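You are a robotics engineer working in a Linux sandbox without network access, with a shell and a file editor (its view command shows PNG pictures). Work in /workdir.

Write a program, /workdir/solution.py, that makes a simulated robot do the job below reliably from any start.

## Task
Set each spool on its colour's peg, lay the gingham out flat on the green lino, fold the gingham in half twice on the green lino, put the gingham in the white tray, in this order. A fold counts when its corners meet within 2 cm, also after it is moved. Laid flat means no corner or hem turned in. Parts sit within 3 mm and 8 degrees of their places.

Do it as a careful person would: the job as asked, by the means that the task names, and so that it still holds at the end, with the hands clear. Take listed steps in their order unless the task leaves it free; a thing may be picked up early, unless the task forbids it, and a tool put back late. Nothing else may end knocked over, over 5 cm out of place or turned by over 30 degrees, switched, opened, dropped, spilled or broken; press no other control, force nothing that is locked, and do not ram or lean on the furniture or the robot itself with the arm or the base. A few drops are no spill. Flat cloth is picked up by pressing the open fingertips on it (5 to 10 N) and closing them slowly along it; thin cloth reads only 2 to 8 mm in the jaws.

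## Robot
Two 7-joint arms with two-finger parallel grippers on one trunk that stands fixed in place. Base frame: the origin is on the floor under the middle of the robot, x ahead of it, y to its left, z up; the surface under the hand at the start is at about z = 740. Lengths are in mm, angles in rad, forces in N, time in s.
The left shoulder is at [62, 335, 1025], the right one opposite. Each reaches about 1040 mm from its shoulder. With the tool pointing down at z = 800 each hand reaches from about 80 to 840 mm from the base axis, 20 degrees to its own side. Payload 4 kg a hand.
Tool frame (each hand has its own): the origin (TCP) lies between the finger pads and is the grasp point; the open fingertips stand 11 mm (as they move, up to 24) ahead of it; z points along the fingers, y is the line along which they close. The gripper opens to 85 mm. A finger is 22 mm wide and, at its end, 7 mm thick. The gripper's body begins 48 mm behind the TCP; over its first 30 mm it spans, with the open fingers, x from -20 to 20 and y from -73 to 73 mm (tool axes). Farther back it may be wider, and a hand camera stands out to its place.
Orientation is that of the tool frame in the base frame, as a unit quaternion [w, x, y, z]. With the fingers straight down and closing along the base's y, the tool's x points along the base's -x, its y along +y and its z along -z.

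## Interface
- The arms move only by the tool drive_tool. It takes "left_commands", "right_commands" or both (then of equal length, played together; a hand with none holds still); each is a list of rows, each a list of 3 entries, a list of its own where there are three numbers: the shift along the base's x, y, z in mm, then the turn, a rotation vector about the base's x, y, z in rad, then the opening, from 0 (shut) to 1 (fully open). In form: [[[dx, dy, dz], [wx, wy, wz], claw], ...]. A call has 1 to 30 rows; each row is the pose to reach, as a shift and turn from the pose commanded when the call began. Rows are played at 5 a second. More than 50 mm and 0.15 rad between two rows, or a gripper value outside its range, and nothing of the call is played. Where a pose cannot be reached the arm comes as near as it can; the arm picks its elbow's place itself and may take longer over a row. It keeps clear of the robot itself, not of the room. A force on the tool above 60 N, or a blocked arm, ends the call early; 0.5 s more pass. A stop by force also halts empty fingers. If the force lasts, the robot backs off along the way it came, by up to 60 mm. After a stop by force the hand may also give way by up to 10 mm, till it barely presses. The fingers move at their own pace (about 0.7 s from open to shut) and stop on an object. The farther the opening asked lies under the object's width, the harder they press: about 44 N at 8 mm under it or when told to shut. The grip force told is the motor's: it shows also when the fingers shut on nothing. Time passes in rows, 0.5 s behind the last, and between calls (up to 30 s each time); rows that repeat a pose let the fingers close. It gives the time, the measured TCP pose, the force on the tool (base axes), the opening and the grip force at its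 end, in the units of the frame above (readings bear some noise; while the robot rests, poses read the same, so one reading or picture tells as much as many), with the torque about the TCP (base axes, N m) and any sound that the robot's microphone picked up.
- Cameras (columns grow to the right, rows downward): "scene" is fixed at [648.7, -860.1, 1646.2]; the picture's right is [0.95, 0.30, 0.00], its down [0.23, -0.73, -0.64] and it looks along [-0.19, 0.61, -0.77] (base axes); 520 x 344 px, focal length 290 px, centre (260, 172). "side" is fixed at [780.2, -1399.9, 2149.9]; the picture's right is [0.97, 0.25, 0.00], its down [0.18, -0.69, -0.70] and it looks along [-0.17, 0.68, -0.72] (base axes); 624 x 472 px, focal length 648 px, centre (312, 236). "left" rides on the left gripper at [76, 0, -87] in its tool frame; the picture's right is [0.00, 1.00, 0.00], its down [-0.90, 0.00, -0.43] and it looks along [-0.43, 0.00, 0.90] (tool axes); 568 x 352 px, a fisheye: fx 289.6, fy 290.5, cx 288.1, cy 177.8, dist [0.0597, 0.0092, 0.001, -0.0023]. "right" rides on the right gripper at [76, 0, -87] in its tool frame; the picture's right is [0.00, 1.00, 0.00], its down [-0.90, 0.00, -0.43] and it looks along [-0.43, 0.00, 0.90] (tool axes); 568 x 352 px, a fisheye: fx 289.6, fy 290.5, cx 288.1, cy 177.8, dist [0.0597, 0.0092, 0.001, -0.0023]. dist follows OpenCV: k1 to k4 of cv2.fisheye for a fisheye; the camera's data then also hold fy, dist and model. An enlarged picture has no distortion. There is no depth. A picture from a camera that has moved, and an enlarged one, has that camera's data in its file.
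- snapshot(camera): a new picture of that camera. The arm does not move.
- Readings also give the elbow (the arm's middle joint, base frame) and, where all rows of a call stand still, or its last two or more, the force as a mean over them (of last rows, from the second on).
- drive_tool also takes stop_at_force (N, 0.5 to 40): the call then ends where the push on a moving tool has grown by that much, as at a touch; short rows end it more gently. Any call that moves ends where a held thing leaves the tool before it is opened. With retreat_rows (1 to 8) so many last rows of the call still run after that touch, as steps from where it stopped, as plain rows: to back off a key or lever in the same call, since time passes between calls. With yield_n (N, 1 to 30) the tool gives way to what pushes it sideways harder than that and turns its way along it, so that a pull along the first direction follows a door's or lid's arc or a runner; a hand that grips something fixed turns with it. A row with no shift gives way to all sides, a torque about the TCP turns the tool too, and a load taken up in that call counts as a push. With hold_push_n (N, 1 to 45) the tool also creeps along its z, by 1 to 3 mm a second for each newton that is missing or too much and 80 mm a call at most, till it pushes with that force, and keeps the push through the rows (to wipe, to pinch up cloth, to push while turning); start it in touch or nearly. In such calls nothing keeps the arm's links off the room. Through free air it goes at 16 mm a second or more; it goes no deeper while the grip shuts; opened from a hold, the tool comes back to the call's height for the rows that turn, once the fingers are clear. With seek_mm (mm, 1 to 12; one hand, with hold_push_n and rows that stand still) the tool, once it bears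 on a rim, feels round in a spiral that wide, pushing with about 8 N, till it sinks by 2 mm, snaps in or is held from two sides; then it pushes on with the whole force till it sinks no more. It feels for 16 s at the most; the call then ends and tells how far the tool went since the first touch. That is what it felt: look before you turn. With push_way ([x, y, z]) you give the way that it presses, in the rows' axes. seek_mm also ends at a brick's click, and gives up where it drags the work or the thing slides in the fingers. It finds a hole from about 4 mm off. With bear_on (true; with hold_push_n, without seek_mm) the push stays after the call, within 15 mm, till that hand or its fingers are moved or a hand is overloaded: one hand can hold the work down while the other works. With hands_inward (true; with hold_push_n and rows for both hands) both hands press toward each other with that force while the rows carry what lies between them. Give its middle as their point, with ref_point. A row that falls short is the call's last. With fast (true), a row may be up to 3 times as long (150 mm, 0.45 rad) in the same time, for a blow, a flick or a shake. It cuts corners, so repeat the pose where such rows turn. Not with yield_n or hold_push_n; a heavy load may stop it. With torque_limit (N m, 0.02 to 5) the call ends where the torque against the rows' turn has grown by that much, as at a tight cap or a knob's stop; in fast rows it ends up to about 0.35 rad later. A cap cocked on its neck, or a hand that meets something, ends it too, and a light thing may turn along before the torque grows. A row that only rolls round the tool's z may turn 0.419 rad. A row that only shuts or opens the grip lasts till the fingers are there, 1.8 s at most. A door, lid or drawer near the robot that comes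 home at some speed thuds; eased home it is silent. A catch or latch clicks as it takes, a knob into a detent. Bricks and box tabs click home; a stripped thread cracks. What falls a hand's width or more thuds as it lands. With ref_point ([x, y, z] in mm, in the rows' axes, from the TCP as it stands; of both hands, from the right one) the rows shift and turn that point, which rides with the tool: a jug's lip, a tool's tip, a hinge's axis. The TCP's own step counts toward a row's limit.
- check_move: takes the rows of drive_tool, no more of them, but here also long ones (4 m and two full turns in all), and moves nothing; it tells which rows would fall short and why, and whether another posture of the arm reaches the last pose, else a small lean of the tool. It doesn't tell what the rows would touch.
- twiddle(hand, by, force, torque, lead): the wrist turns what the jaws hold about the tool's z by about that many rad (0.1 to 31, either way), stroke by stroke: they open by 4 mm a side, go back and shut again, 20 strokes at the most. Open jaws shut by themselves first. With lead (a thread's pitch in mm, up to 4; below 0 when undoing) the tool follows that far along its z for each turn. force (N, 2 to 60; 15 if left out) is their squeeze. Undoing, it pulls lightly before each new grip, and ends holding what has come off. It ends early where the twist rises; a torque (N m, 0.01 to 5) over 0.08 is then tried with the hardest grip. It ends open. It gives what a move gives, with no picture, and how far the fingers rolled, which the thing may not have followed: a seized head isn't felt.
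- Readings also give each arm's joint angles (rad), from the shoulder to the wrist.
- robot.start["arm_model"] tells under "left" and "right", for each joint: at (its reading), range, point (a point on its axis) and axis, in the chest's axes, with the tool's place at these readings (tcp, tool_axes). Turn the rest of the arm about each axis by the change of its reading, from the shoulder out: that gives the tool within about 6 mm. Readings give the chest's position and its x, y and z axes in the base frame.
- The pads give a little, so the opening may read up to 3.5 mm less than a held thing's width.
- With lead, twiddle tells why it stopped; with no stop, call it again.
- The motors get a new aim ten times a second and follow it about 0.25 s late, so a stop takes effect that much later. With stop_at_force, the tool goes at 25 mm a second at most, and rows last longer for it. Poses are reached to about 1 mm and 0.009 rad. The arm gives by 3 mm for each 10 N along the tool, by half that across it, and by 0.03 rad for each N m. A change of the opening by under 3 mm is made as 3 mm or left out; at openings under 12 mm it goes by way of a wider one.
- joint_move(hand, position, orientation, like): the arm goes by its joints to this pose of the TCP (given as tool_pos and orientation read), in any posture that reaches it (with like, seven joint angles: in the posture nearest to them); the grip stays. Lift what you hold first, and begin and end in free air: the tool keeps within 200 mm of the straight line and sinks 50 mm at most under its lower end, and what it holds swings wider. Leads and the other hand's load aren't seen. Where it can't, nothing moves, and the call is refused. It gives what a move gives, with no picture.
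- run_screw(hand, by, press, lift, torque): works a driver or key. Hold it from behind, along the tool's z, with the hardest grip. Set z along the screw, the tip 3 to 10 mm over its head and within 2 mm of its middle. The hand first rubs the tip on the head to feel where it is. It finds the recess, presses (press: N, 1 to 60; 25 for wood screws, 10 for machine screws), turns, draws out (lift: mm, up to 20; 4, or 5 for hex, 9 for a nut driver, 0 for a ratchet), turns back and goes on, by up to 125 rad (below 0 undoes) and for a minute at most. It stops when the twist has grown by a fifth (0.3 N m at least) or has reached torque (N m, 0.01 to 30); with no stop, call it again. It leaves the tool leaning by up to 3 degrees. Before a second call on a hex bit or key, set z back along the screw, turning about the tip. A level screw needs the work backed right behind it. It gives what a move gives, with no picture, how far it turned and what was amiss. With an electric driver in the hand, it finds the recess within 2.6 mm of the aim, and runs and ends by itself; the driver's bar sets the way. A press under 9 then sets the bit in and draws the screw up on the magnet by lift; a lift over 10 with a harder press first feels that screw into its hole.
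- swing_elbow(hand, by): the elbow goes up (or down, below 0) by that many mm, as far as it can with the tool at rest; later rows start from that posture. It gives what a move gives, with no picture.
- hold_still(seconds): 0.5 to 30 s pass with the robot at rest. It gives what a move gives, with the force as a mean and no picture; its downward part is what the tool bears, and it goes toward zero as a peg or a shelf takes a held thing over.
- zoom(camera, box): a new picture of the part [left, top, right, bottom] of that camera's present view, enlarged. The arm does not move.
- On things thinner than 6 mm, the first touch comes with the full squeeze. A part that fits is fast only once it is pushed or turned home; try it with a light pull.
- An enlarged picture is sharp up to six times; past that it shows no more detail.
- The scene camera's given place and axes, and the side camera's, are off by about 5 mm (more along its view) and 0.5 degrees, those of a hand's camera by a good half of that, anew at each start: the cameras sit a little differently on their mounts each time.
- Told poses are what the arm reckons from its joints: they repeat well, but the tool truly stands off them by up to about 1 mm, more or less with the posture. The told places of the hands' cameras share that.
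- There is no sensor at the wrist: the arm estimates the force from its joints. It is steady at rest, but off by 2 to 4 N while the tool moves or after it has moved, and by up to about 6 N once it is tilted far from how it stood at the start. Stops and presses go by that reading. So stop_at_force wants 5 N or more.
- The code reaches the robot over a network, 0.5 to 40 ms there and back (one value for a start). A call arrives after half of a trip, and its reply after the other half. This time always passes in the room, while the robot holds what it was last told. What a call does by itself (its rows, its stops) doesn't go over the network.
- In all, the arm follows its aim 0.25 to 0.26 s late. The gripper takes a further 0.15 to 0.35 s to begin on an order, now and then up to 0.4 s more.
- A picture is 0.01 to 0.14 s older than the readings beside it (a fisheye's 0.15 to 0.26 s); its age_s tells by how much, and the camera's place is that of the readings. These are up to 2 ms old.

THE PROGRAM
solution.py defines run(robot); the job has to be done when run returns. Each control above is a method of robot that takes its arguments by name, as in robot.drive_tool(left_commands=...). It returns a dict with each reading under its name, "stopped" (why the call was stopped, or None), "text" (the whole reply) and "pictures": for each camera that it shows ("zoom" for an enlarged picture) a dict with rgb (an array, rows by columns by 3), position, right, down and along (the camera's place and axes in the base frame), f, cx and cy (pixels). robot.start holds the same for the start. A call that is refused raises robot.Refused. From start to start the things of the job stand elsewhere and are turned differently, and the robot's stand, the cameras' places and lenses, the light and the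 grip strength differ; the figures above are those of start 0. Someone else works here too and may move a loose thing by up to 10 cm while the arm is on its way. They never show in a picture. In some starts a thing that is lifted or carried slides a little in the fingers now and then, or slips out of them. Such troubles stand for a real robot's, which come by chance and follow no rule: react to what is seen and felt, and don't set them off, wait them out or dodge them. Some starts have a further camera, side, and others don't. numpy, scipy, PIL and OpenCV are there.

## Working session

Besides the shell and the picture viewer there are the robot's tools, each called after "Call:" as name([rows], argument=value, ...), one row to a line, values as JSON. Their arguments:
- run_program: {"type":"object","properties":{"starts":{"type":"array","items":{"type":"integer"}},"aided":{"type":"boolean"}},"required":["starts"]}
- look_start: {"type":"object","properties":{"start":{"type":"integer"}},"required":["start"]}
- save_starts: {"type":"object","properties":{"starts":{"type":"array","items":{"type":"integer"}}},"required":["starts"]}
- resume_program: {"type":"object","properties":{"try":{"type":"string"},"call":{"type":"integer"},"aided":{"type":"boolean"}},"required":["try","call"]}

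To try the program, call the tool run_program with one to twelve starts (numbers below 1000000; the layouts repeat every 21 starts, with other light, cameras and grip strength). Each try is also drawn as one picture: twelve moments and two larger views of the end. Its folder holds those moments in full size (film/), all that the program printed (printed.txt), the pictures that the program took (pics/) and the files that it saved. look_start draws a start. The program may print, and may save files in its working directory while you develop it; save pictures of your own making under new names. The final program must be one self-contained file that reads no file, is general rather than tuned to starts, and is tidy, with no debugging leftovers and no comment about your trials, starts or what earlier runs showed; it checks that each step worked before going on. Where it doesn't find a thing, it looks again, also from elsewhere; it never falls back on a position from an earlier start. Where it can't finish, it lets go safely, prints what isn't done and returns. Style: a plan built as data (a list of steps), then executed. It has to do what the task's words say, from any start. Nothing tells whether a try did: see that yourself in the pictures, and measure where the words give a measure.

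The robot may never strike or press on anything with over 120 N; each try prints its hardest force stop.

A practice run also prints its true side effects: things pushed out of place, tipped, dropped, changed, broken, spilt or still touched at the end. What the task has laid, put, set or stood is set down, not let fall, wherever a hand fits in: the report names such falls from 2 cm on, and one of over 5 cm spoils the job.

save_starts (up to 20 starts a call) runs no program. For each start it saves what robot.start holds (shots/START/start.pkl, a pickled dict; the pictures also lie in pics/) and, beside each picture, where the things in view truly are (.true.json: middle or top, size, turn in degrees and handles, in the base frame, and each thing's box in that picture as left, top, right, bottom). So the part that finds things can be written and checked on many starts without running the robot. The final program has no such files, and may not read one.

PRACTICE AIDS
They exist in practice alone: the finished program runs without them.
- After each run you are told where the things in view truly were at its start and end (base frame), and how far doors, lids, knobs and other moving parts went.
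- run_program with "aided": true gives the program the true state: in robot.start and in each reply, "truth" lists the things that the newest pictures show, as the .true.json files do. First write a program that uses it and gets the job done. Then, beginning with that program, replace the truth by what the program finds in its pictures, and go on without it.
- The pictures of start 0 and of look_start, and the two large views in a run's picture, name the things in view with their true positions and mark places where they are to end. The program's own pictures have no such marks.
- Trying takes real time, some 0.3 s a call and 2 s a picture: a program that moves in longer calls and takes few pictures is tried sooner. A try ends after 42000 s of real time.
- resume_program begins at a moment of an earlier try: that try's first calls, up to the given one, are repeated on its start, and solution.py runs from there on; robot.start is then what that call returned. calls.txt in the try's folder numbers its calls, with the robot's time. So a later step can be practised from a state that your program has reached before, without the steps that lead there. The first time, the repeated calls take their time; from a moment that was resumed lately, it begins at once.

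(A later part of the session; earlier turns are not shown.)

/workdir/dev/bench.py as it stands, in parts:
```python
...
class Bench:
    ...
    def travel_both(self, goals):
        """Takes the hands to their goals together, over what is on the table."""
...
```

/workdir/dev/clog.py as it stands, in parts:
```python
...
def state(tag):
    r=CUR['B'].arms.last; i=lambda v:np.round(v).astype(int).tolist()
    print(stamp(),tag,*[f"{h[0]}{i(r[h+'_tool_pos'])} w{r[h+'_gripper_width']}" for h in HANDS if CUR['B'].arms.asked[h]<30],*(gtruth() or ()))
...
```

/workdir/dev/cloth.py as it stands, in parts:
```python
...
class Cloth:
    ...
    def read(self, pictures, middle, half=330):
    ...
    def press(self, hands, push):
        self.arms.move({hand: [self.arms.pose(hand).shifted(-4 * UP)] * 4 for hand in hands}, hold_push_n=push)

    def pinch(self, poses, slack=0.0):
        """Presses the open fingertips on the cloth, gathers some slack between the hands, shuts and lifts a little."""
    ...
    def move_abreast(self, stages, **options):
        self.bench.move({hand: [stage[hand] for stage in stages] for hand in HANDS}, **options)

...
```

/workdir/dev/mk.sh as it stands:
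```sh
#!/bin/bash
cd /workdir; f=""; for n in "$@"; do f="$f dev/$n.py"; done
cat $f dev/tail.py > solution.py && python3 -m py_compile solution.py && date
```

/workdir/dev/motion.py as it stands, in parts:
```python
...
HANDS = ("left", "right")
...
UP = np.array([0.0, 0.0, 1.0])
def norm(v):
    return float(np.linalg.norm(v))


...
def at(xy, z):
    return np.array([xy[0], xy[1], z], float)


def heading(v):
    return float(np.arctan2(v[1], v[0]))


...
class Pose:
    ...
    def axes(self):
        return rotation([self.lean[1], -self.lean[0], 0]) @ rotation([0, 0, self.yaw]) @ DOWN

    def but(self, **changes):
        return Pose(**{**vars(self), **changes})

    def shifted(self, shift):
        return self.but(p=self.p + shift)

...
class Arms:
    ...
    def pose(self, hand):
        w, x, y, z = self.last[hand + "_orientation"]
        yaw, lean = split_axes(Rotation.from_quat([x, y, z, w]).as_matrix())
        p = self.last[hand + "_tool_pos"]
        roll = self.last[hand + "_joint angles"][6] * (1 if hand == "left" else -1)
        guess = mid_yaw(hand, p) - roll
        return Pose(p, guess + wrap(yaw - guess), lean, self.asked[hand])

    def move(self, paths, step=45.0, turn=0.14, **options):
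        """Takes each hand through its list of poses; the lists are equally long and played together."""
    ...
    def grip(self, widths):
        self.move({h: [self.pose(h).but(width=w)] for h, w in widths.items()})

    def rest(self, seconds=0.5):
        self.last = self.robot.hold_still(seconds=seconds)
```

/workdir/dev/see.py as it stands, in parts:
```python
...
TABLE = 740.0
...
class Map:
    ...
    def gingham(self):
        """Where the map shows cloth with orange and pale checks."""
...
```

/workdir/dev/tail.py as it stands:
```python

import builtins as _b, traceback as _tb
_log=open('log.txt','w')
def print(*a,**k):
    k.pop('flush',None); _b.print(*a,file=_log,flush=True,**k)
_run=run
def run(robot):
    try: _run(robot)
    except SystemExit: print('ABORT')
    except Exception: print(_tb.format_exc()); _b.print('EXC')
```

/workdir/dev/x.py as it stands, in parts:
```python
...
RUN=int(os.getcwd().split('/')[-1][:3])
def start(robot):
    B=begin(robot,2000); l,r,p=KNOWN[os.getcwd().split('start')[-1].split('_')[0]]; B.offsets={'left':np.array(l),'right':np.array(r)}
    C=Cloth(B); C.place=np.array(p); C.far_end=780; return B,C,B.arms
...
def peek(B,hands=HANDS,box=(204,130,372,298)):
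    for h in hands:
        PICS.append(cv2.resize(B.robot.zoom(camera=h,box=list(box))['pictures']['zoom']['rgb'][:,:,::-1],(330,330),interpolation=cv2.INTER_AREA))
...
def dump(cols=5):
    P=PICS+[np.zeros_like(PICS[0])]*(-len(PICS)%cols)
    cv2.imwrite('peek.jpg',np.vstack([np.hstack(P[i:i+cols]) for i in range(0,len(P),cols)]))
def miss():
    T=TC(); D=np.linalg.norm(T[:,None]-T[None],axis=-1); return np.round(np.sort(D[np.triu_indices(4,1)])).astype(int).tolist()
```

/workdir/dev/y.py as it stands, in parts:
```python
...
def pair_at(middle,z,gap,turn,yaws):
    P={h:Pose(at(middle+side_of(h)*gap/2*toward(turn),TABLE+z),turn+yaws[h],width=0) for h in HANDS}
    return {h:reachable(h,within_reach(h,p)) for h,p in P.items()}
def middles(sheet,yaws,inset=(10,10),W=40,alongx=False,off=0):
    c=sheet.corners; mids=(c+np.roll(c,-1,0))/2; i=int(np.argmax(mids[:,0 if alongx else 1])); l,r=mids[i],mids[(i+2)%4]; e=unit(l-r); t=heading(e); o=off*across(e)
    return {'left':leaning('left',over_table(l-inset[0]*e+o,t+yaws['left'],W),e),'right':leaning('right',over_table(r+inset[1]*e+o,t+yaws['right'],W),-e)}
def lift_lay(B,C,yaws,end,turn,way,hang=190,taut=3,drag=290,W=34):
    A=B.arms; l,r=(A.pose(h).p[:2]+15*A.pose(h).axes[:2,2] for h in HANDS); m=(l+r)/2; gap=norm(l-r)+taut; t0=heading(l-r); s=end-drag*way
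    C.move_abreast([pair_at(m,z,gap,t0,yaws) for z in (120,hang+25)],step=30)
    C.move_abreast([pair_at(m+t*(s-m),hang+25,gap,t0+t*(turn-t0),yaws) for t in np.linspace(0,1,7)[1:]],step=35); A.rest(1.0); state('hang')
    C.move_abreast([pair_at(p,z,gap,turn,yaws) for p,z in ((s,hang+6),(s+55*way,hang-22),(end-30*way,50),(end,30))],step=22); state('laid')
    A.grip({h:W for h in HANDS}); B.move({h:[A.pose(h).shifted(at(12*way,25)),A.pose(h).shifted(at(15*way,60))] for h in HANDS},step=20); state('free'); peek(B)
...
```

Call:
resume_program(try="034_start8", call=110, aided=true)

```text
start 8: the program ran to its end; ended at 260 s after 9 calls; force stops 0; side effects: cover fabric is still touched; picture: runs/040_start8/film.png
truly, at the start (base frame, mm): red linen spool middle [493.0, 207.0, 769.0], turned -90.0 degrees; green linen spool middle [641.0, 231.0, 769.0], turned -14.0 degrees; blue linen spool middle [373.0, 207.0, 769.0], turned -90.0 degrees; yellow linen spool middle [433.0, 207.0, 769.0], turned -90.0 degrees; black linen spool middle [553.0, 207.0, 769.0], turned -90.0 degrees; gingham middle [778.0, 235.0, 759.0], its own corners [[781.0, 200.0, 742.0], [794.0, 108.0, 756.0], [798.0, 100.0, 763.0], [672.0, 289.0, 741.0]], 27% lying open; green lino top [590.0, -85.0, 740.0], turned -90.0 degrees; fabric tray top [476.0, -430.0, 744.0], turned -73.0 degrees; thread stand middle [493.0, 295.0, 772.0], turned -90.0 degrees; thread board middle [493.0, 255.0, 744.0], turned -90.0 degrees; white tray middle [476.0, -430.0, 755.0], turned -73.0 degrees; yellow painting t-shirt middle [766.0, -410.0, 775.0], its own corners (two of the hem, then the upper outer ends) [[847.0, -415.0, 742.0], [771.0, -433.0, 741.0], [750.0, -312.0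, 741.0], [827.0, -483.0, 743.0]], the middle of its top edge [674.0, -357.0, 742.0], 17% lying open
truly, at the end (base frame, mm): red linen spool middle [493.0, 207.0, 769.0], turned -90.0 degrees; green linen spool middle [672.0, 236.0, 754.0], turned -90.0 degrees; blue linen spool middle [373.0, 207.0, 769.0], turned -90.0 degrees; yellow linen spool middle [433.0, 207.0, 769.0], turned -90.0 degrees; black linen spool middle [553.0, 207.0, 769.0], turned -90.0 degrees; gingham middle [515.0, -49.0, 747.0], its own corners [[331.0, 99.0, 741.0], [323.0, -188.0, 743.0], [698.0, -206.0, 741.0], [704.0, 93.0, 746.0]], 84% lying open; green lino top [590.0, -85.0, 740.0], turned -90.0 degrees; fabric tray top [476.0, -430.0, 744.0], turned -73.0 degrees; thread board middle [493.0, 255.0, 744.0], turned -90.0 degrees; binding leaflet middle [982.0, 150.0, 873.0], turned -90.0 degrees; yellow painting t-shirt middle [766.0, -410.0, 775.0], its own corners (two of the hem, then the upper outer ends) [[847.0, -415.0, 742.0], [771.0, -433.0, 741.0], [750.0, -312.0, 741.0], [827.0, -483.0, 743.0]], the middle of its top edge [674.0, -357.0, 742.0], 17% lying open; thread stand middle [493.0, 295.0, 772.0], turned -90.0 degrees; mailer leaflet middle [982.0, -320.0, 873.0], turned -90.0 degrees; white tray middle [476.0, -430.0, 755.0], turned -73.0 degrees
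EXC
```

```bash
cd /workdir; cut -c1-260 runs/040_start8/log.txt
```

```text
[5 t246] sheet [[328.0, -221.0], [706.0, -226.0], [700.0, 128.0], [329.0, 131.0]] [378.1 354.4 370.8 351.2] 5.4 miss [354, 356, 366, 369, 507, 515]
[9 t260]   NOT OK {'left': (array([694., -50., 791.]), 3.13, array([ 0.1, -0. ]), array([690., -49., 783.]), 3.13, [0.557, 1.267, -0.016, 0.494, 0.068, 1.299, -0.569]), 'right': (array([339., -44., 791.]), 3.13, array([0., 0.]), array([338., -45., 788.]), 3.13
Traceback (most recent call last):
  File "solution.py", line 1132, in run
    try: _run(robot)
         ~~~~^^^^^^^
  File "solution.py", line 1118, in run
    C.pinch(middles(s,Y,W=62,alongx=True)); peek(B)
    ~~~~~~~^^^^^^^^^^^^^^^^^^^^^^^^^^^^^^^
  File "solution.py", line 802, in pinch
    self.bench.move({hand: [arms.pose(hand).shifted(25 * UP)] for hand in poses})
    ~~~~~~~~~~~~~~~^^^^^^^^^^^^^^^^^^^^^^^^^^^^^^^^^^^^^^^^^^^^^^^^^^^^^^^^^^^^^^
  File "solution.py", line 632, in move
    raise Trouble(self.arms.last["stopped"] or "a pose is out of reach")
<run_path>.Trouble: a pose is out of reach
```

```bash
cd /workdir && python3 - <<'E'
import re
p='dev/cloth.py'; s=open(p).read()
s=s.replace("        self.bench.move({hand: [arms.pose(hand).shifted(25 * UP)] for hand in poses})\n","        arms.move({hand: [arms.pose(hand).shifted(25 * UP)] for hand in poses})\n")
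open(p,'w').write(s)
E
dev/mk.sh motion see seecloth bench cloth log clog x y e25
```

```text
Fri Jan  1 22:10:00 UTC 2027
```

Call:
resume_program(try="034_start8", call=110, aided=true)

```text
start 8: the program ran to its end; ended at 313 s after 43 calls; force stops 0; side effects: none; picture: runs/041_start8/film.png
truly, at the start (base frame, mm): red linen spool middle [493.0, 207.0, 769.0], turned -90.0 degrees; green linen spool middle [641.0, 231.0, 769.0], turned -14.0 degrees; blue linen spool middle [373.0, 207.0, 769.0], turned -90.0 degrees; yellow linen spool middle [433.0, 207.0, 769.0], turned -90.0 degrees; black linen spool middle [553.0, 207.0, 769.0], turned -90.0 degrees; gingham middle [778.0, 235.0, 759.0], its own corners [[781.0, 200.0, 742.0], [794.0, 108.0, 756.0], [798.0, 100.0, 763.0], [672.0, 289.0, 741.0]], 27% lying open; green lino top [590.0, -85.0, 740.0], turned -90.0 degrees; fabric tray top [476.0, -430.0, 744.0], turned -73.0 degrees; thread stand middle [493.0, 295.0, 772.0], turned -90.0 degrees; thread board middle [493.0, 255.0, 744.0], turned -90.0 degrees; white tray middle [476.0, -430.0, 755.0], turned -73.0 degrees; yellow painting t-shirt middle [766.0, -410.0, 775.0], its own corners (two of the hem, then the upper outer ends) [[847.0, -415.0, 742.0], [771.0, -433.0, 741.0], [750.0, -312.0, 741.0], [827.0, -483.0, 743.0]], the middle of its top edge [674.0, -357.0, 742.0], 17% lying open
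truly, at the end (base frame, mm): red linen spool middle [493.0, 207.0, 769.0], turned -90.0 degrees; green linen spool middle [672.0, 236.0, 754.0], turned -90.0 degrees; blue linen spool middle [373.0, 207.0, 769.0], turned -90.0 degrees; yellow linen spool middle [433.0, 207.0, 769.0], turned -90.0 degrees; black linen spool middle [553.0, 207.0, 769.0], turned -90.0 degrees; gingham middle [529.0, -65.0, 744.0], its own corners [[440.0, -145.0, 744.0], [442.0, -147.0, 747.0], [441.0, -152.0, 741.0], [417.0, -122.0, 748.0]], 27% lying open; green lino top [590.0, -85.0, 740.0], turned -90.0 degrees; fabric tray top [476.0, -430.0, 744.0], turned -73.0 degrees; thread board middle [493.0, 255.0, 744.0], turned -90.0 degrees; thread stand middle [493.0, 295.0, 772.0], turned -90.0 degrees; white tray middle [476.0, -430.0, 755.0], turned -73.0 degrees
```

```bash
cd /workdir; cut -c1-260 runs/041_start8/log.txt
```

```text
[5 t246] sheet [[328.0, -221.0], [706.0, -226.0], [700.0, 128.0], [329.0, 131.0]] [378.1 354.4 370.8 351.3] 5.4 miss [354, 356, 366, 369, 507, 515]
[9 t260] pinched l[691, -50, 786] w3.2 r[338, -44, 788] w2.8 [[331, 101, 741], [327, -189, 743], [703, -196, 741], [705, 89, 746]] 0.82
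[14 t265] hang l[678, -232, 944] w3.2 r[322, -231, 944] w2.8 [[319, -233, 771], [321, -238, 772], [695, -255, 781], [686, -221, 779]] 0.07
[15 t269] laid l[681, 51, 770] w3.2 r[320, 51, 770] w3.2 [[314, -95, 741], [315, -98, 745], [691, -97, 742], [689, -90, 741]] 0.46
[17 t272] free [[314, -95, 741], [315, -98, 744], [690, -97, 742], [688, -90, 741]] 0.5
[24 t277] sheet [[299.0, -99.0], [694.0, -97.0], [690.0, 66.0], [294.0, 78.0]] [395.1 163.2 396.1 176.9] 4.8 miss [4, 7, 373, 374, 375, 376]
[28 t293] pinched l[493, 62, 786] w4.4 r[496, -87, 788] w4.8 [[352, -97, 741], [353, -100, 744], [654, -99, 742], [658, -88, 741]] 0.4
[33 t298] hang l[321, 8, 946] w4.4 r[320, -142, 946] w4.8 [[313, -149, 772], [310, -150, 778], [345, -148, 761], [318, -127, 749]] 0.05
[34 t302] laid l[600, 8, 770] w4.8 r[601, -142, 772] w5.2 [[452, -152, 744], [454, -153, 747], [453, -159, 741], [428, -130, 748]] 0.24
[36 t305] free [[440, -145, 744], [442, -147, 747], [441, -152, 741], [417, -122, 748]] 0.27
[43 t313] sheet [[415.0, -149.0], [625.0, -159.0], [634.0, 19.0], [439.0, 32.0]] [211.1 178.1 195.5 182.6] 26.0 miss [4, 8, 8, 33, 35, 39]
```

View /workdir/runs/041_start8/peek.jpg

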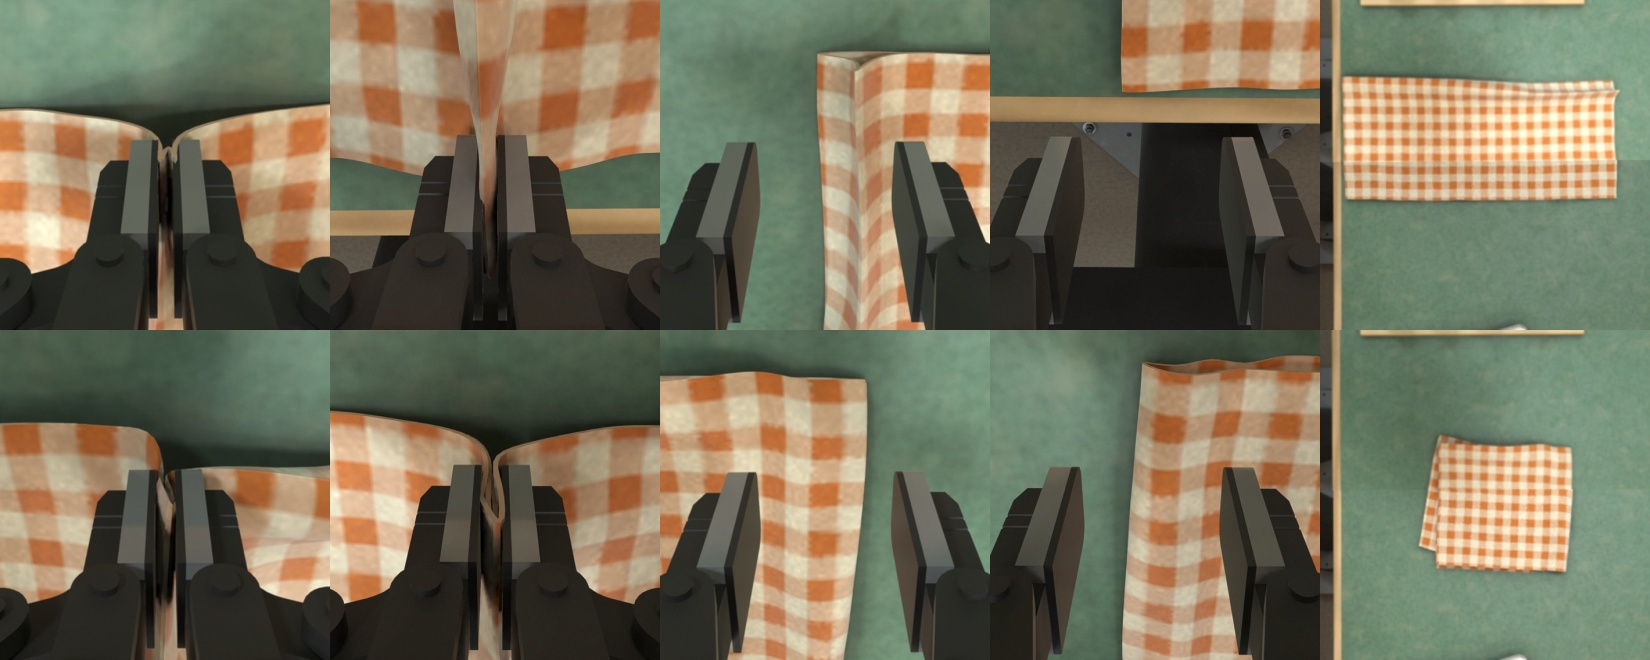

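```bash
cd /workdir; ls runs | tail -3; grep -n hold_still runs/041_start8/calls.txt | tail -8
```

```text
039_start8
040_start8
041_start8
112:112 245.3 s hold_still
114:114 246.3 s hold_still
124:124 264.9 s hold_still
131:131 276.4 s hold_still
133:133 277.4 s hold_still
143:143 298.2 s hold_still
150:150 312.0 s hold_still
152:152 313.0 s hold_still
```

```bash
cd /workdir
cat > dev/e26.py <<'E'
class Fake: pass
def run(robot):
    global PINCH_PUSH
    B,C,A=start(robot); A.rest(); Y={'left':np.pi,'right':0}
    W,PINCH_PUSH,off={42:(44,12,0),43:(74,12,0),44:(44,22,0),45:(80,6,0)}[RUN]
    s=Fake(); s.corners=np.array([[319,-132.],[679,-130],[676,53],[319,51]])
    C.pinch(middles(s,Y,(10,11),W,off=off)); peek(B)
    lift_lay(B,C,Y,C.place+[110,0],np.pi/2,np.array([1.,0]),hang=182,taut=1,drag=280)
    print((W,PINCH_PUSH,off),miss()); dump(4)
E
dev/mk.sh motion see seecloth bench cloth log clog x y e26
```

```text
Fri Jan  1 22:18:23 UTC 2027
```

Call:
resume_program(try="035_start8", call=131, aided=true)

```text
start 8: the program ran to its end; ended at 309 s after 15 calls; force stops 0; side effects: none; picture: runs/042_start8/film.png
truly, at the start (base frame, mm): red linen spool middle [493.0, 207.0, 769.0], turned -90.0 degrees; green linen spool middle [641.0, 231.0, 769.0], turned -14.0 degrees; blue linen spool middle [373.0, 207.0, 769.0], turned -90.0 degrees; yellow linen spool middle [433.0, 207.0, 769.0], turned -90.0 degrees; black linen spool middle [553.0, 207.0, 769.0], turned -90.0 degrees; gingham middle [778.0, 235.0, 759.0], its own corners [[781.0, 200.0, 742.0], [794.0, 108.0, 756.0], [798.0, 100.0, 763.0], [672.0, 289.0, 741.0]], 27% lying open; green lino top [590.0, -85.0, 740.0], turned -90.0 degrees; fabric tray top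 [476.0, -430.0, 744.0], turned -73.0 degrees; thread stand middle [493.0, 295.0, 772.0], turned -90.0 degrees; thread board middle [493.0, 255.0, 744.0], turned -90.0 degrees; white tray middle [476.0, -430.0, 755.0], turned -73.0 degrees; yellow painting t-shirt middle [766.0, -410.0, 775.0], its own corners (two of the hem, then the upper outer ends) [[847.0, -415.0, 742.0], [771.0, -433.0, 741.0], [750.0, -312.0, 741.0], [827.0, -483.0, 743.0]], the middle of its top edge [674.0, -357.0, 742.0], 17% lying open
truly, at the end (base frame, mm): red linen spool middle [493.0, 207.0, 769.0], turned -90.0 degrees; green linen spool middle [672.0, 236.0, 754.0], turned -90.0 degrees; blue linen spool middle [373.0, 207.0, 769.0], turned -90.0 degrees; yellow linen spool middle [433.0, 207.0, 769.0], turned -90.0 degrees; black linen spool middle [553.0, 207.0, 769.0], turned -90.0 degrees; gingham middle [524.0, -20.0, 747.0], its own corners [[407.0, -65.0, 741.0], [388.0, -10.0, 741.0], [457.0, -140.0, 741.0], [463.0, -132.0, 741.0]], 33% lying open; green lino top [590.0, -85.0, 740.0], turned -90.0 degrees; fabric tray top [476.0, -430.0, 744.0], turned -73.0 degrees; thread board middle [493.0, 255.0, 744.0], turned -90.0 degrees; thread stand middle [493.0, 295.0, 772.0], turned -90.0 degrees; yellow painting t-shirt middle [766.0, -410.0, 775.0], its own corners (two of the hem, then the upper outer ends) [[847.0, -415.0, 742.0], [771.0, -433.0, 741.0], [750.0, -312.0, 741.0], [827.0, -483.0, 743.0]], the middle of its top edge [674.0, -357.0, 742.0], 17% lying open; white tray middle [476.0, -430.0, 755.0], turned -73.0 degrees; binding leaflet middle [982.0, 150.0, 873.0], turned -90.0 degrees; mailer leaflet middle [982.0, -320.0, 873.0], turned -90.0 degrees
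```

Call:
resume_program(try="035_start8", call=131, aided=true)

```text
start 8: the program ran to its end; ended at 308 s after 15 calls; force stops 0; side effects: none; picture: runs/043_start8/film.png
truly, at the start (base frame, mm): red linen spool middle [493.0, 207.0, 769.0], turned -90.0 degrees; green linen spool middle [641.0, 231.0, 769.0], turned -14.0 degrees; blue linen spool middle [373.0, 207.0, 769.0], turned -90.0 degrees; yellow linen spool middle [433.0, 207.0, 769.0], turned -90.0 degrees; black linen spool middle [553.0, 207.0, 769.0], turned -90.0 degrees; gingham middle [778.0, 235.0, 759.0], its own corners [[781.0, 200.0, 742.0], [794.0, 108.0, 756.0], [798.0, 100.0, 763.0], [672.0, 289.0, 741.0]], 27% lying open; green lino top [590.0, -85.0, 740.0], turned -90.0 degrees; fabric tray top [476.0, -430.0, 744.0], turned -73.0 degrees; thread stand middle [493.0, 295.0, 772.0], turned -90.0 degrees; thread board middle [493.0, 255.0, 744.0], turned -90.0 degrees; white tray middle [476.0, -430.0, 755.0], turned -73.0 degrees; yellow painting t-shirt middle [766.0, -410.0, 775.0], its own corners (two of the hem, then the upper outer ends) [[847.0, -415.0, 742.0], [771.0, -433.0, 741.0], [750.0, -312.0, 741.0], [827.0, -483.0, 743.0]], the middle of its top edge [674.0, -357.0, 742.0], 17% lying open
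truly, at the end (base frame, mm): red linen spool middle [493.0, 207.0, 769.0], turned -90.0 degrees; green linen spool middle [672.0, 236.0, 754.0], turned -90.0 degrees; blue linen spool middle [373.0, 207.0, 769.0], turned -90.0 degrees; yellow linen spool middle [433.0, 207.0, 769.0], turned -90.0 degrees; black linen spool middle [553.0, 207.0, 769.0], turned -90.0 degrees; gingham middle [560.0, -52.0, 744.0], its own corners [[464.0, -131.0, 741.0], [480.0, -146.0, 741.0], [478.0, -149.0, 745.0], [504.0, -128.0, 741.0]], 27% lying open; green lino top [590.0, -85.0, 740.0], turned -90.0 degrees; fabric tray top [476.0, -430.0, 744.0], turned -73.0 degrees; thread board middle [493.0, 255.0, 744.0], turned -90.0 degrees; thread stand middle [493.0, 295.0, 772.0], turned -90.0 degrees; yellow painting t-shirt middle [766.0, -410.0, 775.0], its own corners (two of the hem, then the upper outer ends) [[847.0, -415.0, 742.0], [771.0, -433.0, 741.0], [750.0, -312.0, 741.0], [827.0, -483.0, 743.0]], the middle of its top edge [674.0, -357.0, 742.0], 17% lying open; white tray middle [476.0, -430.0, 755.0], turned -73.0 degrees; binding leaflet middle [982.0, 150.0, 873.0], turned -90.0 degrees; mailer leaflet middle [982.0, -320.0, 873.0], turned -90.0 degrees
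```

Call:
resume_program(try="035_start8", call=131, aided=true)

```text
start 8: the program ran to its end; ended at 307 s after 15 calls; force stops 0; side effects: none; picture: runs/044_start8/film.png
truly, at the start (base frame, mm): red linen spool middle [493.0, 207.0, 769.0], turned -90.0 degrees; green linen spool middle [641.0, 231.0, 769.0], turned -14.0 degrees; blue linen spool middle [373.0, 207.0, 769.0], turned -90.0 degrees; yellow linen spool middle [433.0, 207.0, 769.0], turned -90.0 degrees; black linen spool middle [553.0, 207.0, 769.0], turned -90.0 degrees; gingham middle [778.0, 235.0, 759.0], its own corners [[781.0, 200.0, 742.0], [794.0, 108.0, 756.0], [798.0, 100.0, 763.0], [672.0, 289.0, 741.0]], 27% lying open; green lino top [590.0, -85.0, 740.0], turned -90.0 degrees; fabric tray top [476.0, -430.0, 744.0], turned -73.0 degrees; thread stand middle [493.0, 295.0, 772.0], turned -90.0 degrees; thread board middle [493.0, 255.0, 744.0], turned -90.0 degrees; white tray middle [476.0, -430.0, 755.0], turned -73.0 degrees; yellow painting t-shirt middle [766.0, -410.0, 775.0], its own corners (two of the hem, then the upper outer ends) [[847.0, -415.0, 742.0], [771.0, -433.0, 741.0], [750.0, -312.0, 741.0], [827.0, -483.0, 743.0]], the middle of its top edge [674.0, -357.0, 742.0], 17% lying open
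truly, at the end (base frame, mm): red linen spool middle [493.0, 207.0, 769.0], turned -90.0 degrees; green linen spool middle [672.0, 236.0, 754.0], turned -90.0 degrees; blue linen spool middle [373.0, 207.0, 769.0], turned -90.0 degrees; yellow linen spool middle [433.0, 207.0, 769.0], turned -90.0 degrees; black linen spool middle [553.0, 207.0, 769.0], turned -90.0 degrees; gingham middle [522.0, -15.0, 748.0], its own corners [[398.0, -42.0, 743.0], [382.0, 29.0, 741.0], [459.0, -144.0, 741.0], [473.0, -138.0, 741.0]], 33% lying open; green lino top [590.0, -85.0, 740.0], turned -90.0 degrees; fabric tray top [476.0, -430.0, 744.0], turned -73.0 degrees; thread board middle [493.0, 255.0, 744.0], turned -90.0 degrees; thread stand middle [493.0, 295.0, 772.0], turned -90.0 degrees; yellow painting t-shirt middle [766.0, -410.0, 775.0], its own corners (two of the hem, then the upper outer ends) [[847.0, -415.0, 742.0], [771.0, -433.0, 741.0], [750.0, -312.0, 741.0], [827.0, -483.0, 743.0]], the middle of its top edge [674.0, -357.0, 742.0], 17% lying open; white tray middle [476.0, -430.0, 755.0], turned -73.0 degrees; binding leaflet middle [982.0, 150.0, 873.0], turned -90.0 degrees; mailer leaflet middle [982.0, -320.0, 873.0], turned -90.0 degrees
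```

Call:
resume_program(try="035_start8", call=131, aided=true)

```text
start 8: the program ran to its end; ended at 305 s after 15 calls; force stops 0; side effects: none; picture: runs/045_start8/film.png
truly, at the start (base frame, mm): red linen spool middle [493.0, 207.0, 769.0], turned -90.0 degrees; green linen spool middle [641.0, 231.0, 769.0], turned -14.0 degrees; blue linen spool middle [373.0, 207.0, 769.0], turned -90.0 degrees; yellow linen spool middle [433.0, 207.0, 769.0], turned -90.0 degrees; black linen spool middle [553.0, 207.0, 769.0], turned -90.0 degrees; gingham middle [778.0, 235.0, 759.0], its own corners [[781.0, 200.0, 742.0], [794.0, 108.0, 756.0], [798.0, 100.0, 763.0], [672.0, 289.0, 741.0]], 27% lying open; green lino top [590.0, -85.0, 740.0], turned -90.0 degrees; fabric tray top [476.0, -430.0, 744.0], turned -73.0 degrees; thread stand middle [493.0, 295.0, 772.0], turned -90.0 degrees; thread board middle [493.0, 255.0, 744.0], turned -90.0 degrees; white tray middle [476.0, -430.0, 755.0], turned -73.0 degrees; yellow painting t-shirt middle [766.0, -410.0, 775.0], its own corners (two of the hem, then the upper outer ends) [[847.0, -415.0, 742.0], [771.0, -433.0, 741.0], [750.0, -312.0, 741.0], [827.0, -483.0, 743.0]], the middle of its top edge [674.0, -357.0, 742.0], 17% lying open
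truly, at the end (base frame, mm): red linen spool middle [493.0, 207.0, 769.0], turned -90.0 degrees; green linen spool middle [672.0, 236.0, 754.0], turned -90.0 degrees; blue linen spool middle [373.0, 207.0, 769.0], turned -90.0 degrees; yellow linen spool middle [433.0, 207.0, 769.0], turned -90.0 degrees; black linen spool middle [553.0, 207.0, 769.0], turned -90.0 degrees; gingham middle [556.0, -51.0, 744.0], its own corners [[463.0, -135.0, 741.0], [463.0, -133.0, 743.0], [462.0, -138.0, 745.0], [514.0, -118.0, 741.0]], 26% lying open; green lino top [590.0, -85.0, 740.0], turned -90.0 degrees; fabric tray top [476.0, -430.0, 744.0], turned -73.0 degrees; thread board middle [493.0, 255.0, 744.0], turned -90.0 degrees; thread stand middle [493.0, 295.0, 772.0], turned -90.0 degrees; yellow painting t-shirt middle [766.0, -410.0, 775.0], its own corners (two of the hem, then the upper outer ends) [[847.0, -415.0, 742.0], [771.0, -433.0, 741.0], [750.0, -312.0, 741.0], [827.0, -483.0, 743.0]], the middle of its top edge [674.0, -357.0, 742.0], 17% lying open; white tray middle [476.0, -430.0, 755.0], turned -73.0 degrees; binding leaflet middle [982.0, 150.0, 873.0], turned -90.0 degrees; mailer leaflet middle [982.0, -320.0, 873.0], turned -90.0 degrees
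```

```bash
cd /workdir; for r in 042 043 044 045; do cut -c1-200 runs/${r}_start8/log.txt | grep -v laid; done; python3 -c "
import cv2,numpy as np
cv2.imwrite('view/m.png',np.vstack([np.hstack([cv2.imread(f'runs/{r}_start8/peek.jpg')[:,i*330:i*330+330] for r in ('042','043','044','045')]) for i in (1,3)]))"
```

```text
[5 t296]   NOT OK {'left': (array([500.,  41., 791.]), 4.72, array([ 0., -0.]), array([497.,  42., 782.]), 4.72, [0.723, 0.812, 0.241, 1.567, -0.248, 0.792, -1.957]), 'right': (array([ 499., -118.,  7
[5 t296] pinched l[497, 42, 782] w2.8 r[499, -120, 786] w2.8 [[665, -128, 741], [340, -131, 741], [338, -136, 742], [655, -129, 749]] 0.46
[10 t302] hang l[340, 35, 947] w2.8 r[340, -129, 948] w2.8 [[340, -79, 741], [302, -23, 741], [321, -143, 764], [356, -126, 765]] 0.1
[13 t309] free [[407, -65, 741], [388, -10, 741], [457, -140, 741], [463, -132, 741]] 0.33
(44, 12, 0) [10, 58, 87, 90, 143, 147]
[5 t294]   NOT OK {'left': (array([501.,  40., 791.]), 4.72, array([ 0., -0.]), array([497.,  42., 781.]), 4.72, [0.723, 0.815, 0.243, 1.566, -0.255, 0.798, -1.953]), 'right': (array([ 499., -118.,  7
[5 t294] pinched l[497, 42, 781] w3.6 r[499, -120, 786] w4.4 [[656, -120, 741], [361, -135, 741], [359, -140, 742], [643, -124, 748]] 0.42
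[10 t299] hang l[340, 35, 946] w3.6 r[340, -129, 946] w4.4 [[352, -122, 758], [339, -140, 776], [329, -142, 776], [368, -129, 779]] 0.06
[13 t308] free [[464, -131, 741], [480, -146, 741], [478, -149, 745], [504, -128, 741]] 0.27
(74, 12, 0) [5, 22, 23, 30, 34, 40]
[5 t296]   NOT OK {'left': (array([501.,  39., 790.]), 4.72, array([ 0., -0.]), array([498.,  42., 775.]), 4.72, [0.716, 0.822, 0.232, 1.571, -0.25, 0.778, -1.955]), 'right': (array([ 500., -117.,  79
[5 t296] pinched l[498, 42, 775] w2.4 r[498, -120, 778] w2.4 [[664, -129, 741], [342, -133, 741], [337, -136, 742], [656, -130, 749]] 0.46
[10 t301] hang l[340, 34, 947] w2.4 r[340, -129, 947] w2.4 [[391, -69, 741], [332, -18, 741], [315, -141, 763], [356, -125, 765]] 0.12
[13 t307] free [[398, -42, 743], [382, 29, 741], [459, -144, 741], [473, -138, 741]] 0.33
(44, 22, 0) [15, 73, 119, 122, 189, 190]
[5 t294] pinched l[497, 42, 786] w3.6 r[499, -119, 789] w4.0 [[642, -133, 741], [358, -131, 741], [355, -135, 742], [624, -135, 748]] 0.42
[10 t299] hang l[340, 34, 947] w3.6 r[340, -128, 946] w4.4 [[346, -139, 771], [335, -135, 773], [324, -140, 776], [364, -139, 794]] 0.06
[13 t305] free [[463, -135, 741], [463, -133, 743], [462, -138, 745], [514, -118, 741]] 0.26
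(80, 6, 0) [3, 5, 5, 53, 54, 56]
```

View /workdir/view/m.png

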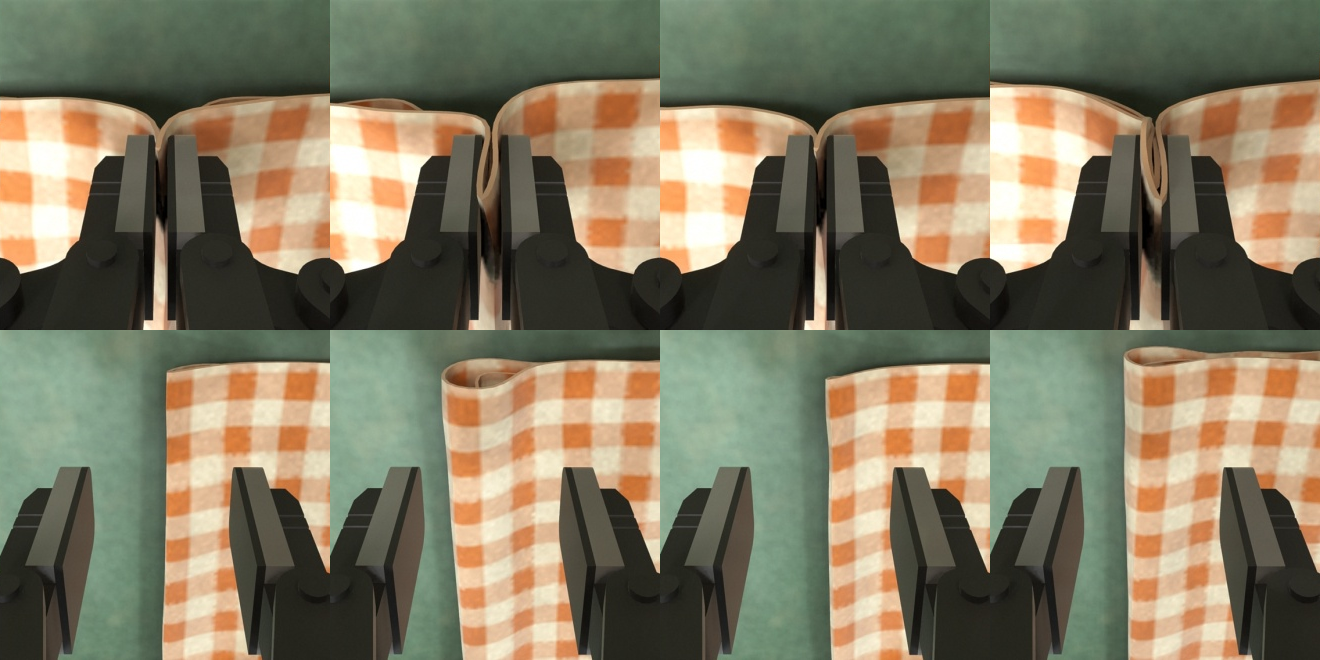

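```bash
cd /workdir
cat >> dev/y.py <<'E'
class Fake: pass
def arch_pinch(B,C,P,stops,rise,push=6,reopen=None):
    A=B.arms; B.travel_both(P)
    for i,stop in enumerate(stops):
        C.press(P,push)
        A.move({h:[A.pose(h).but(width=stop)] for h in P},hold_push_n=push)
        if i<len(stops)-1:
            A.move({h:[P[h].but(width=stop).shifted(4*UP)] for h in P}); A.move({h:[P[h].shifted(2*UP)] for h in P})
    A.move({h:[P[h].but(p=at(P[h].p,TABLE+24+rise),width=reopen or stop)]*2 for h in P}); peek(B,['right'])
    A.move({h:[P[h].but(p=at(P[h].p,TABLE+24+rise),width=0)] for h in P})
    A.move({h:[A.pose(h).shifted(20*UP)] for h in P}); state('pinched'); peek(B,['right'])
def lift_lay2(B,C,yaws,end,turn,way,path,taut=1,W=34):
    A=B.arms; l,r=(A.pose(h).p[:2]+15*A.pose(h).axes[:2,2] for h in HANDS); m=(l+r)/2; gap=norm(l-r)+taut; t0=heading(l-r); s=end-path[0][0]*way; top=path[0][1]+15
    C.move_abreast([pair_at(m,z,gap,t0,yaws) for z in (120,top)],step=30)
    C.move_abreast([pair_at(m+t*(s-m),top,gap,t0+t*(turn-t0),yaws) for t in np.linspace(0,1,7)[1:]],step=35); A.rest(1.0); state('hang')
    C.move_abreast([pair_at(end-d*way,z,gap,turn,yaws) for d,z in path],step=25)
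    A.grip({h:W for h in HANDS}); B.move({h:[A.pose(h).shifted(at(12*way,25)),A.pose(h).shifted(at(15*way,60))] for h in HANDS},step=20); state('free'); peek(B,['right'])
E
cat > dev/e26.py <<'E'
def run(robot):
    B,C,A=start(robot); A.rest(); Y={'left':np.pi,'right':0}
    V={46:((34,),10,6,None),47:((34,),18,6,50),48:((46,),8,6,None),49:((48,50),18,6,None)}[RUN]
    s=Fake(); s.corners=np.array([[319,-132.],[679,-130],[676,53],[319,51]])
    arch_pinch(B,C,middles(s,Y,(10,11),85),*V)
    lift_lay2(B,C,Y,C.place+[150,0],np.pi/2,np.array([1.,0]),[(400,195),(200,155),(30,50),(0,30)])
    print(V,miss()); dump(3)
E
dev/mk.sh motion see seecloth bench cloth log clog x y e26
cat > dev/res.sh <<'E'
#!/bin/bash
cd /workdir; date; for r in "$@"; do cut -c1-210 runs/${r}_start*/log.txt; done
python3 - "$@" <<'P'
import cv2,numpy as np,sys,glob
I=[cv2.imread(f) for r in sys.argv[1:] for f in glob.glob(f'runs/{r}_start*/peek.jpg')]; w=max(i.shape[1] for i in I)
cv2.imwrite('view/m.png',cv2.resize(np.vstack([np.pad(i,((0,0),(0,w-i.shape[1]),(0,0))) for i in I]),None,fx=.8,fy=.8,interpolation=cv2.INTER_AREA))
P
E
chmod +x dev/res.sh
```

```text
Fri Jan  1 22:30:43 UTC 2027
```

Call:
resume_program(try="035_start8", call=131, aided=true)

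```text
start 8: the program ran to its end; ended at 311 s after 15 calls; force stops 0; side effects: none; picture: runs/046_start8/film.png
truly, at the start (base frame, mm): red linen spool middle [493.0, 207.0, 769.0], turned -90.0 degrees; green linen spool middle [641.0, 231.0, 769.0], turned -14.0 degrees; blue linen spool middle [373.0, 207.0, 769.0], turned -90.0 degrees; yellow linen spool middle [433.0, 207.0, 769.0], turned -90.0 degrees; black linen spool middle [553.0, 207.0, 769.0], turned -90.0 degrees; gingham middle [778.0, 235.0, 759.0], its own corners [[781.0, 200.0, 742.0], [794.0, 108.0, 756.0], [798.0, 100.0, 763.0], [672.0, 289.0, 741.0]], 27% lying open; green lino top [590.0, -85.0, 740.0], turned -90.0 degrees; fabric tray top [476.0, -430.0, 744.0], turned -73.0 degrees; thread stand middle [493.0, 295.0, 772.0], turned -90.0 degrees; thread board middle [493.0, 255.0, 744.0], turned -90.0 degrees; white tray middle [476.0, -430.0, 755.0], turned -73.0 degrees; yellow painting t-shirt middle [766.0, -410.0, 775.0], its own corners (two of the hem, then the upper outer ends) [[847.0, -415.0, 742.0], [771.0, -433.0, 741.0], [750.0, -312.0, 741.0], [827.0, -483.0, 743.0]], the middle of its top edge [674.0, -357.0, 742.0], 17% lying open
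truly, at the end (base frame, mm): red linen spool middle [493.0, 207.0, 769.0], turned -90.0 degrees; green linen spool middle [672.0, 236.0, 754.0], turned -90.0 degrees; blue linen spool middle [373.0, 207.0, 769.0], turned -90.0 degrees; yellow linen spool middle [433.0, 207.0, 769.0], turned -90.0 degrees; black linen spool middle [553.0, 207.0, 769.0], turned -90.0 degrees; gingham middle [604.0, -49.0, 744.0], its own corners [[513.0, -133.0, 741.0], [512.0, -135.0, 743.0], [515.0, -142.0, 745.0], [535.0, -140.0, 741.0]], 25% lying open; green lino top [590.0, -85.0, 740.0], turned -90.0 degrees; fabric tray top [476.0, -430.0, 744.0], turned -73.0 degrees; thread board middle [493.0, 255.0, 744.0], turned -90.0 degrees; yellow painting t-shirt middle [766.0, -410.0, 775.0], its own corners (two of the hem, then the upper outer ends) [[847.0, -415.0, 742.0], [771.0, -433.0, 741.0], [750.0, -312.0, 741.0], [827.0, -483.0, 743.0]], the middle of its top edge [674.0, -357.0, 742.0], 17% lying open; binding leaflet middle [982.0, 150.0, 873.0], turned -90.0 degrees; thread stand middle [493.0, 295.0, 772.0], turned -90.0 degrees; mailer leaflet middle [982.0, -320.0, 873.0], turned -90.0 degrees; white tray middle [476.0, -430.0, 755.0], turned -73.0 degrees
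EXC
```

Call:
resume_program(try="035_start8", call=131, aided=true)

```text
start 8: the program ran to its end; ended at 309 s after 16 calls; force stops 0; side effects: none; picture: runs/047_start8/film.png
truly, at the start (base frame, mm): red linen spool middle [493.0, 207.0, 769.0], turned -90.0 degrees; green linen spool middle [641.0, 231.0, 769.0], turned -14.0 degrees; blue linen spool middle [373.0, 207.0, 769.0], turned -90.0 degrees; yellow linen spool middle [433.0, 207.0, 769.0], turned -90.0 degrees; black linen spool middle [553.0, 207.0, 769.0], turned -90.0 degrees; gingham middle [778.0, 235.0, 759.0], its own corners [[781.0, 200.0, 742.0], [794.0, 108.0, 756.0], [798.0, 100.0, 763.0], [672.0, 289.0, 741.0]], 27% lying open; green lino top [590.0, -85.0, 740.0], turned -90.0 degrees; fabric tray top [476.0, -430.0, 744.0], turned -73.0 degrees; thread stand middle [493.0, 295.0, 772.0], turned -90.0 degrees; thread board middle [493.0, 255.0, 744.0], turned -90.0 degrees; white tray middle [476.0, -430.0, 755.0], turned -73.0 degrees; yellow painting t-shirt middle [766.0, -410.0, 775.0], its own corners (two of the hem, then the upper outer ends) [[847.0, -415.0, 742.0], [771.0, -433.0, 741.0], [750.0, -312.0, 741.0], [827.0, -483.0, 743.0]], the middle of its top edge [674.0, -357.0, 742.0], 17% lying open
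truly, at the end (base frame, mm): red linen spool middle [493.0, 207.0, 769.0], turned -90.0 degrees; green linen spool middle [672.0, 236.0, 754.0], turned -90.0 degrees; blue linen spool middle [373.0, 207.0, 769.0], turned -90.0 degrees; yellow linen spool middle [433.0, 207.0, 769.0], turned -90.0 degrees; black linen spool middle [553.0, 207.0, 769.0], turned -90.0 degrees; gingham middle [576.0, -26.0, 746.0], its own corners [[443.0, -31.0, 741.0], [444.0, -19.0, 743.0], [494.0, -135.0, 741.0], [520.0, -142.0, 741.0]], 32% lying open; green lino top [590.0, -85.0, 740.0], turned -90.0 degrees; fabric tray top [476.0, -430.0, 744.0], turned -73.0 degrees; thread board middle [493.0, 255.0, 744.0], turned -90.0 degrees; yellow painting t-shirt middle [766.0, -410.0, 775.0], its own corners (two of the hem, then the upper outer ends) [[847.0, -415.0, 742.0], [771.0, -433.0, 741.0], [750.0, -312.0, 741.0], [827.0, -483.0, 743.0]], the middle of its top edge [674.0, -357.0, 742.0], 17% lying open; binding leaflet middle [982.0, 150.0, 873.0], turned -90.0 degrees; thread stand middle [493.0, 295.0, 772.0], turned -90.0 degrees; mailer leaflet middle [982.0, -320.0, 873.0], turned -90.0 degrees; white tray middle [476.0, -430.0, 755.0], turned -73.0 degrees
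```

Call:
resume_program(try="035_start8", call=131, aided=true)

```text
start 8: the program ran to its end; ended at 310 s after 15 calls; force stops 0; side effects: none; picture: runs/048_start8/film.png
truly, at the start (base frame, mm): red linen spool middle [493.0, 207.0, 769.0], turned -90.0 degrees; green linen spool middle [641.0, 231.0, 769.0], turned -14.0 degrees; blue linen spool middle [373.0, 207.0, 769.0], turned -90.0 degrees; yellow linen spool middle [433.0, 207.0, 769.0], turned -90.0 degrees; black linen spool middle [553.0, 207.0, 769.0], turned -90.0 degrees; gingham middle [778.0, 235.0, 759.0], its own corners [[781.0, 200.0, 742.0], [794.0, 108.0, 756.0], [798.0, 100.0, 763.0], [672.0, 289.0, 741.0]], 27% lying open; green lino top [590.0, -85.0, 740.0], turned -90.0 degrees; fabric tray top [476.0, -430.0, 744.0], turned -73.0 degrees; thread stand middle [493.0, 295.0, 772.0], turned -90.0 degrees; thread board middle [493.0, 255.0, 744.0], turned -90.0 degrees; white tray middle [476.0, -430.0, 755.0], turned -73.0 degrees; yellow painting t-shirt middle [766.0, -410.0, 775.0], its own corners (two of the hem, then the upper outer ends) [[847.0, -415.0, 742.0], [771.0, -433.0, 741.0], [750.0, -312.0, 741.0], [827.0, -483.0, 743.0]], the middle of its top edge [674.0, -357.0, 742.0], 17% lying open
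truly, at the end (base frame, mm): red linen spool middle [493.0, 207.0, 769.0], turned -90.0 degrees; green linen spool middle [672.0, 236.0, 754.0], turned -90.0 degrees; blue linen spool middle [373.0, 207.0, 769.0], turned -90.0 degrees; yellow linen spool middle [433.0, 207.0, 769.0], turned -90.0 degrees; black linen spool middle [553.0, 207.0, 769.0], turned -90.0 degrees; gingham middle [603.0, -50.0, 744.0], its own corners [[513.0, -133.0, 741.0], [511.0, -136.0, 742.0], [511.0, -141.0, 746.0], [531.0, -137.0, 741.0]], 26% lying open; green lino top [590.0, -85.0, 740.0], turned -90.0 degrees; fabric tray top [476.0, -430.0, 744.0], turned -73.0 degrees; thread board middle [493.0, 255.0, 744.0], turned -90.0 degrees; yellow painting t-shirt middle [766.0, -410.0, 775.0], its own corners (two of the hem, then the upper outer ends) [[847.0, -415.0, 742.0], [771.0, -433.0, 741.0], [750.0, -312.0, 741.0], [827.0, -483.0, 743.0]], the middle of its top edge [674.0, -357.0, 742.0], 17% lying open; binding leaflet middle [982.0, 150.0, 873.0], turned -90.0 degrees; thread stand middle [493.0, 295.0, 772.0], turned -90.0 degrees; mailer leaflet middle [982.0, -320.0, 873.0], turned -90.0 degrees; white tray middle [476.0, -430.0, 755.0], turned -73.0 degrees
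EXC
```

Call:
resume_program(try="035_start8", call=131, aided=true)

```text
start 8: the program ran to its end; ended at 314 s after 20 calls; force stops 0; side effects: none; picture: runs/049_start8/film.png
truly, at the start (base frame, mm): red linen spool middle [493.0, 207.0, 769.0], turned -90.0 degrees; green linen spool middle [641.0, 231.0, 769.0], turned -14.0 degrees; blue linen spool middle [373.0, 207.0, 769.0], turned -90.0 degrees; yellow linen spool middle [433.0, 207.0, 769.0], turned -90.0 degrees; black linen spool middle [553.0, 207.0, 769.0], turned -90.0 degrees; gingham middle [778.0, 235.0, 759.0], its own corners [[781.0, 200.0, 742.0], [794.0, 108.0, 756.0], [798.0, 100.0, 763.0], [672.0, 289.0, 741.0]], 27% lying open; green lino top [590.0, -85.0, 740.0], turned -90.0 degrees; fabric tray top [476.0, -430.0, 744.0], turned -73.0 degrees; thread stand middle [493.0, 295.0, 772.0], turned -90.0 degrees; thread board middle [493.0, 255.0, 744.0], turned -90.0 degrees; white tray middle [476.0, -430.0, 755.0], turned -73.0 degrees; yellow painting t-shirt middle [766.0, -410.0, 775.0], its own corners (two of the hem, then the upper outer ends) [[847.0, -415.0, 742.0], [771.0, -433.0, 741.0], [750.0, -312.0, 741.0], [827.0, -483.0, 743.0]], the middle of its top edge [674.0, -357.0, 742.0], 17% lying open
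truly, at the end (base frame, mm): red linen spool middle [493.0, 207.0, 769.0], turned -90.0 degrees; green linen spool middle [672.0, 236.0, 754.0], turned -90.0 degrees; blue linen spool middle [373.0, 207.0, 769.0], turned -90.0 degrees; yellow linen spool middle [433.0, 207.0, 769.0], turned -90.0 degrees; black linen spool middle [553.0, 207.0, 769.0], turned -90.0 degrees; gingham middle [575.0, -24.0, 746.0], its own corners [[441.0, -19.0, 741.0], [442.0, -15.0, 744.0], [494.0, -134.0, 741.0], [516.0, -142.0, 741.0]], 31% lying open; green lino top [590.0, -85.0, 740.0], turned -90.0 degrees; fabric tray top [476.0, -430.0, 744.0], turned -73.0 degrees; yellow painting t-shirt middle [766.0, -410.0, 775.0], its own corners (two of the hem, then the upper outer ends) [[847.0, -415.0, 742.0], [771.0, -433.0, 741.0], [750.0, -312.0, 741.0], [827.0, -483.0, 743.0]], the middle of its top edge [674.0, -357.0, 742.0], 17% lying open; thread board middle [493.0, 255.0, 744.0], turned -90.0 degrees; binding leaflet middle [982.0, 150.0, 873.0], turned -90.0 degrees; thread stand middle [493.0, 295.0, 772.0], turned -90.0 degrees; mailer leaflet middle [982.0, -320.0, 873.0], turned -90.0 degrees; white tray middle [476.0, -430.0, 755.0], turned -73.0 degrees
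```

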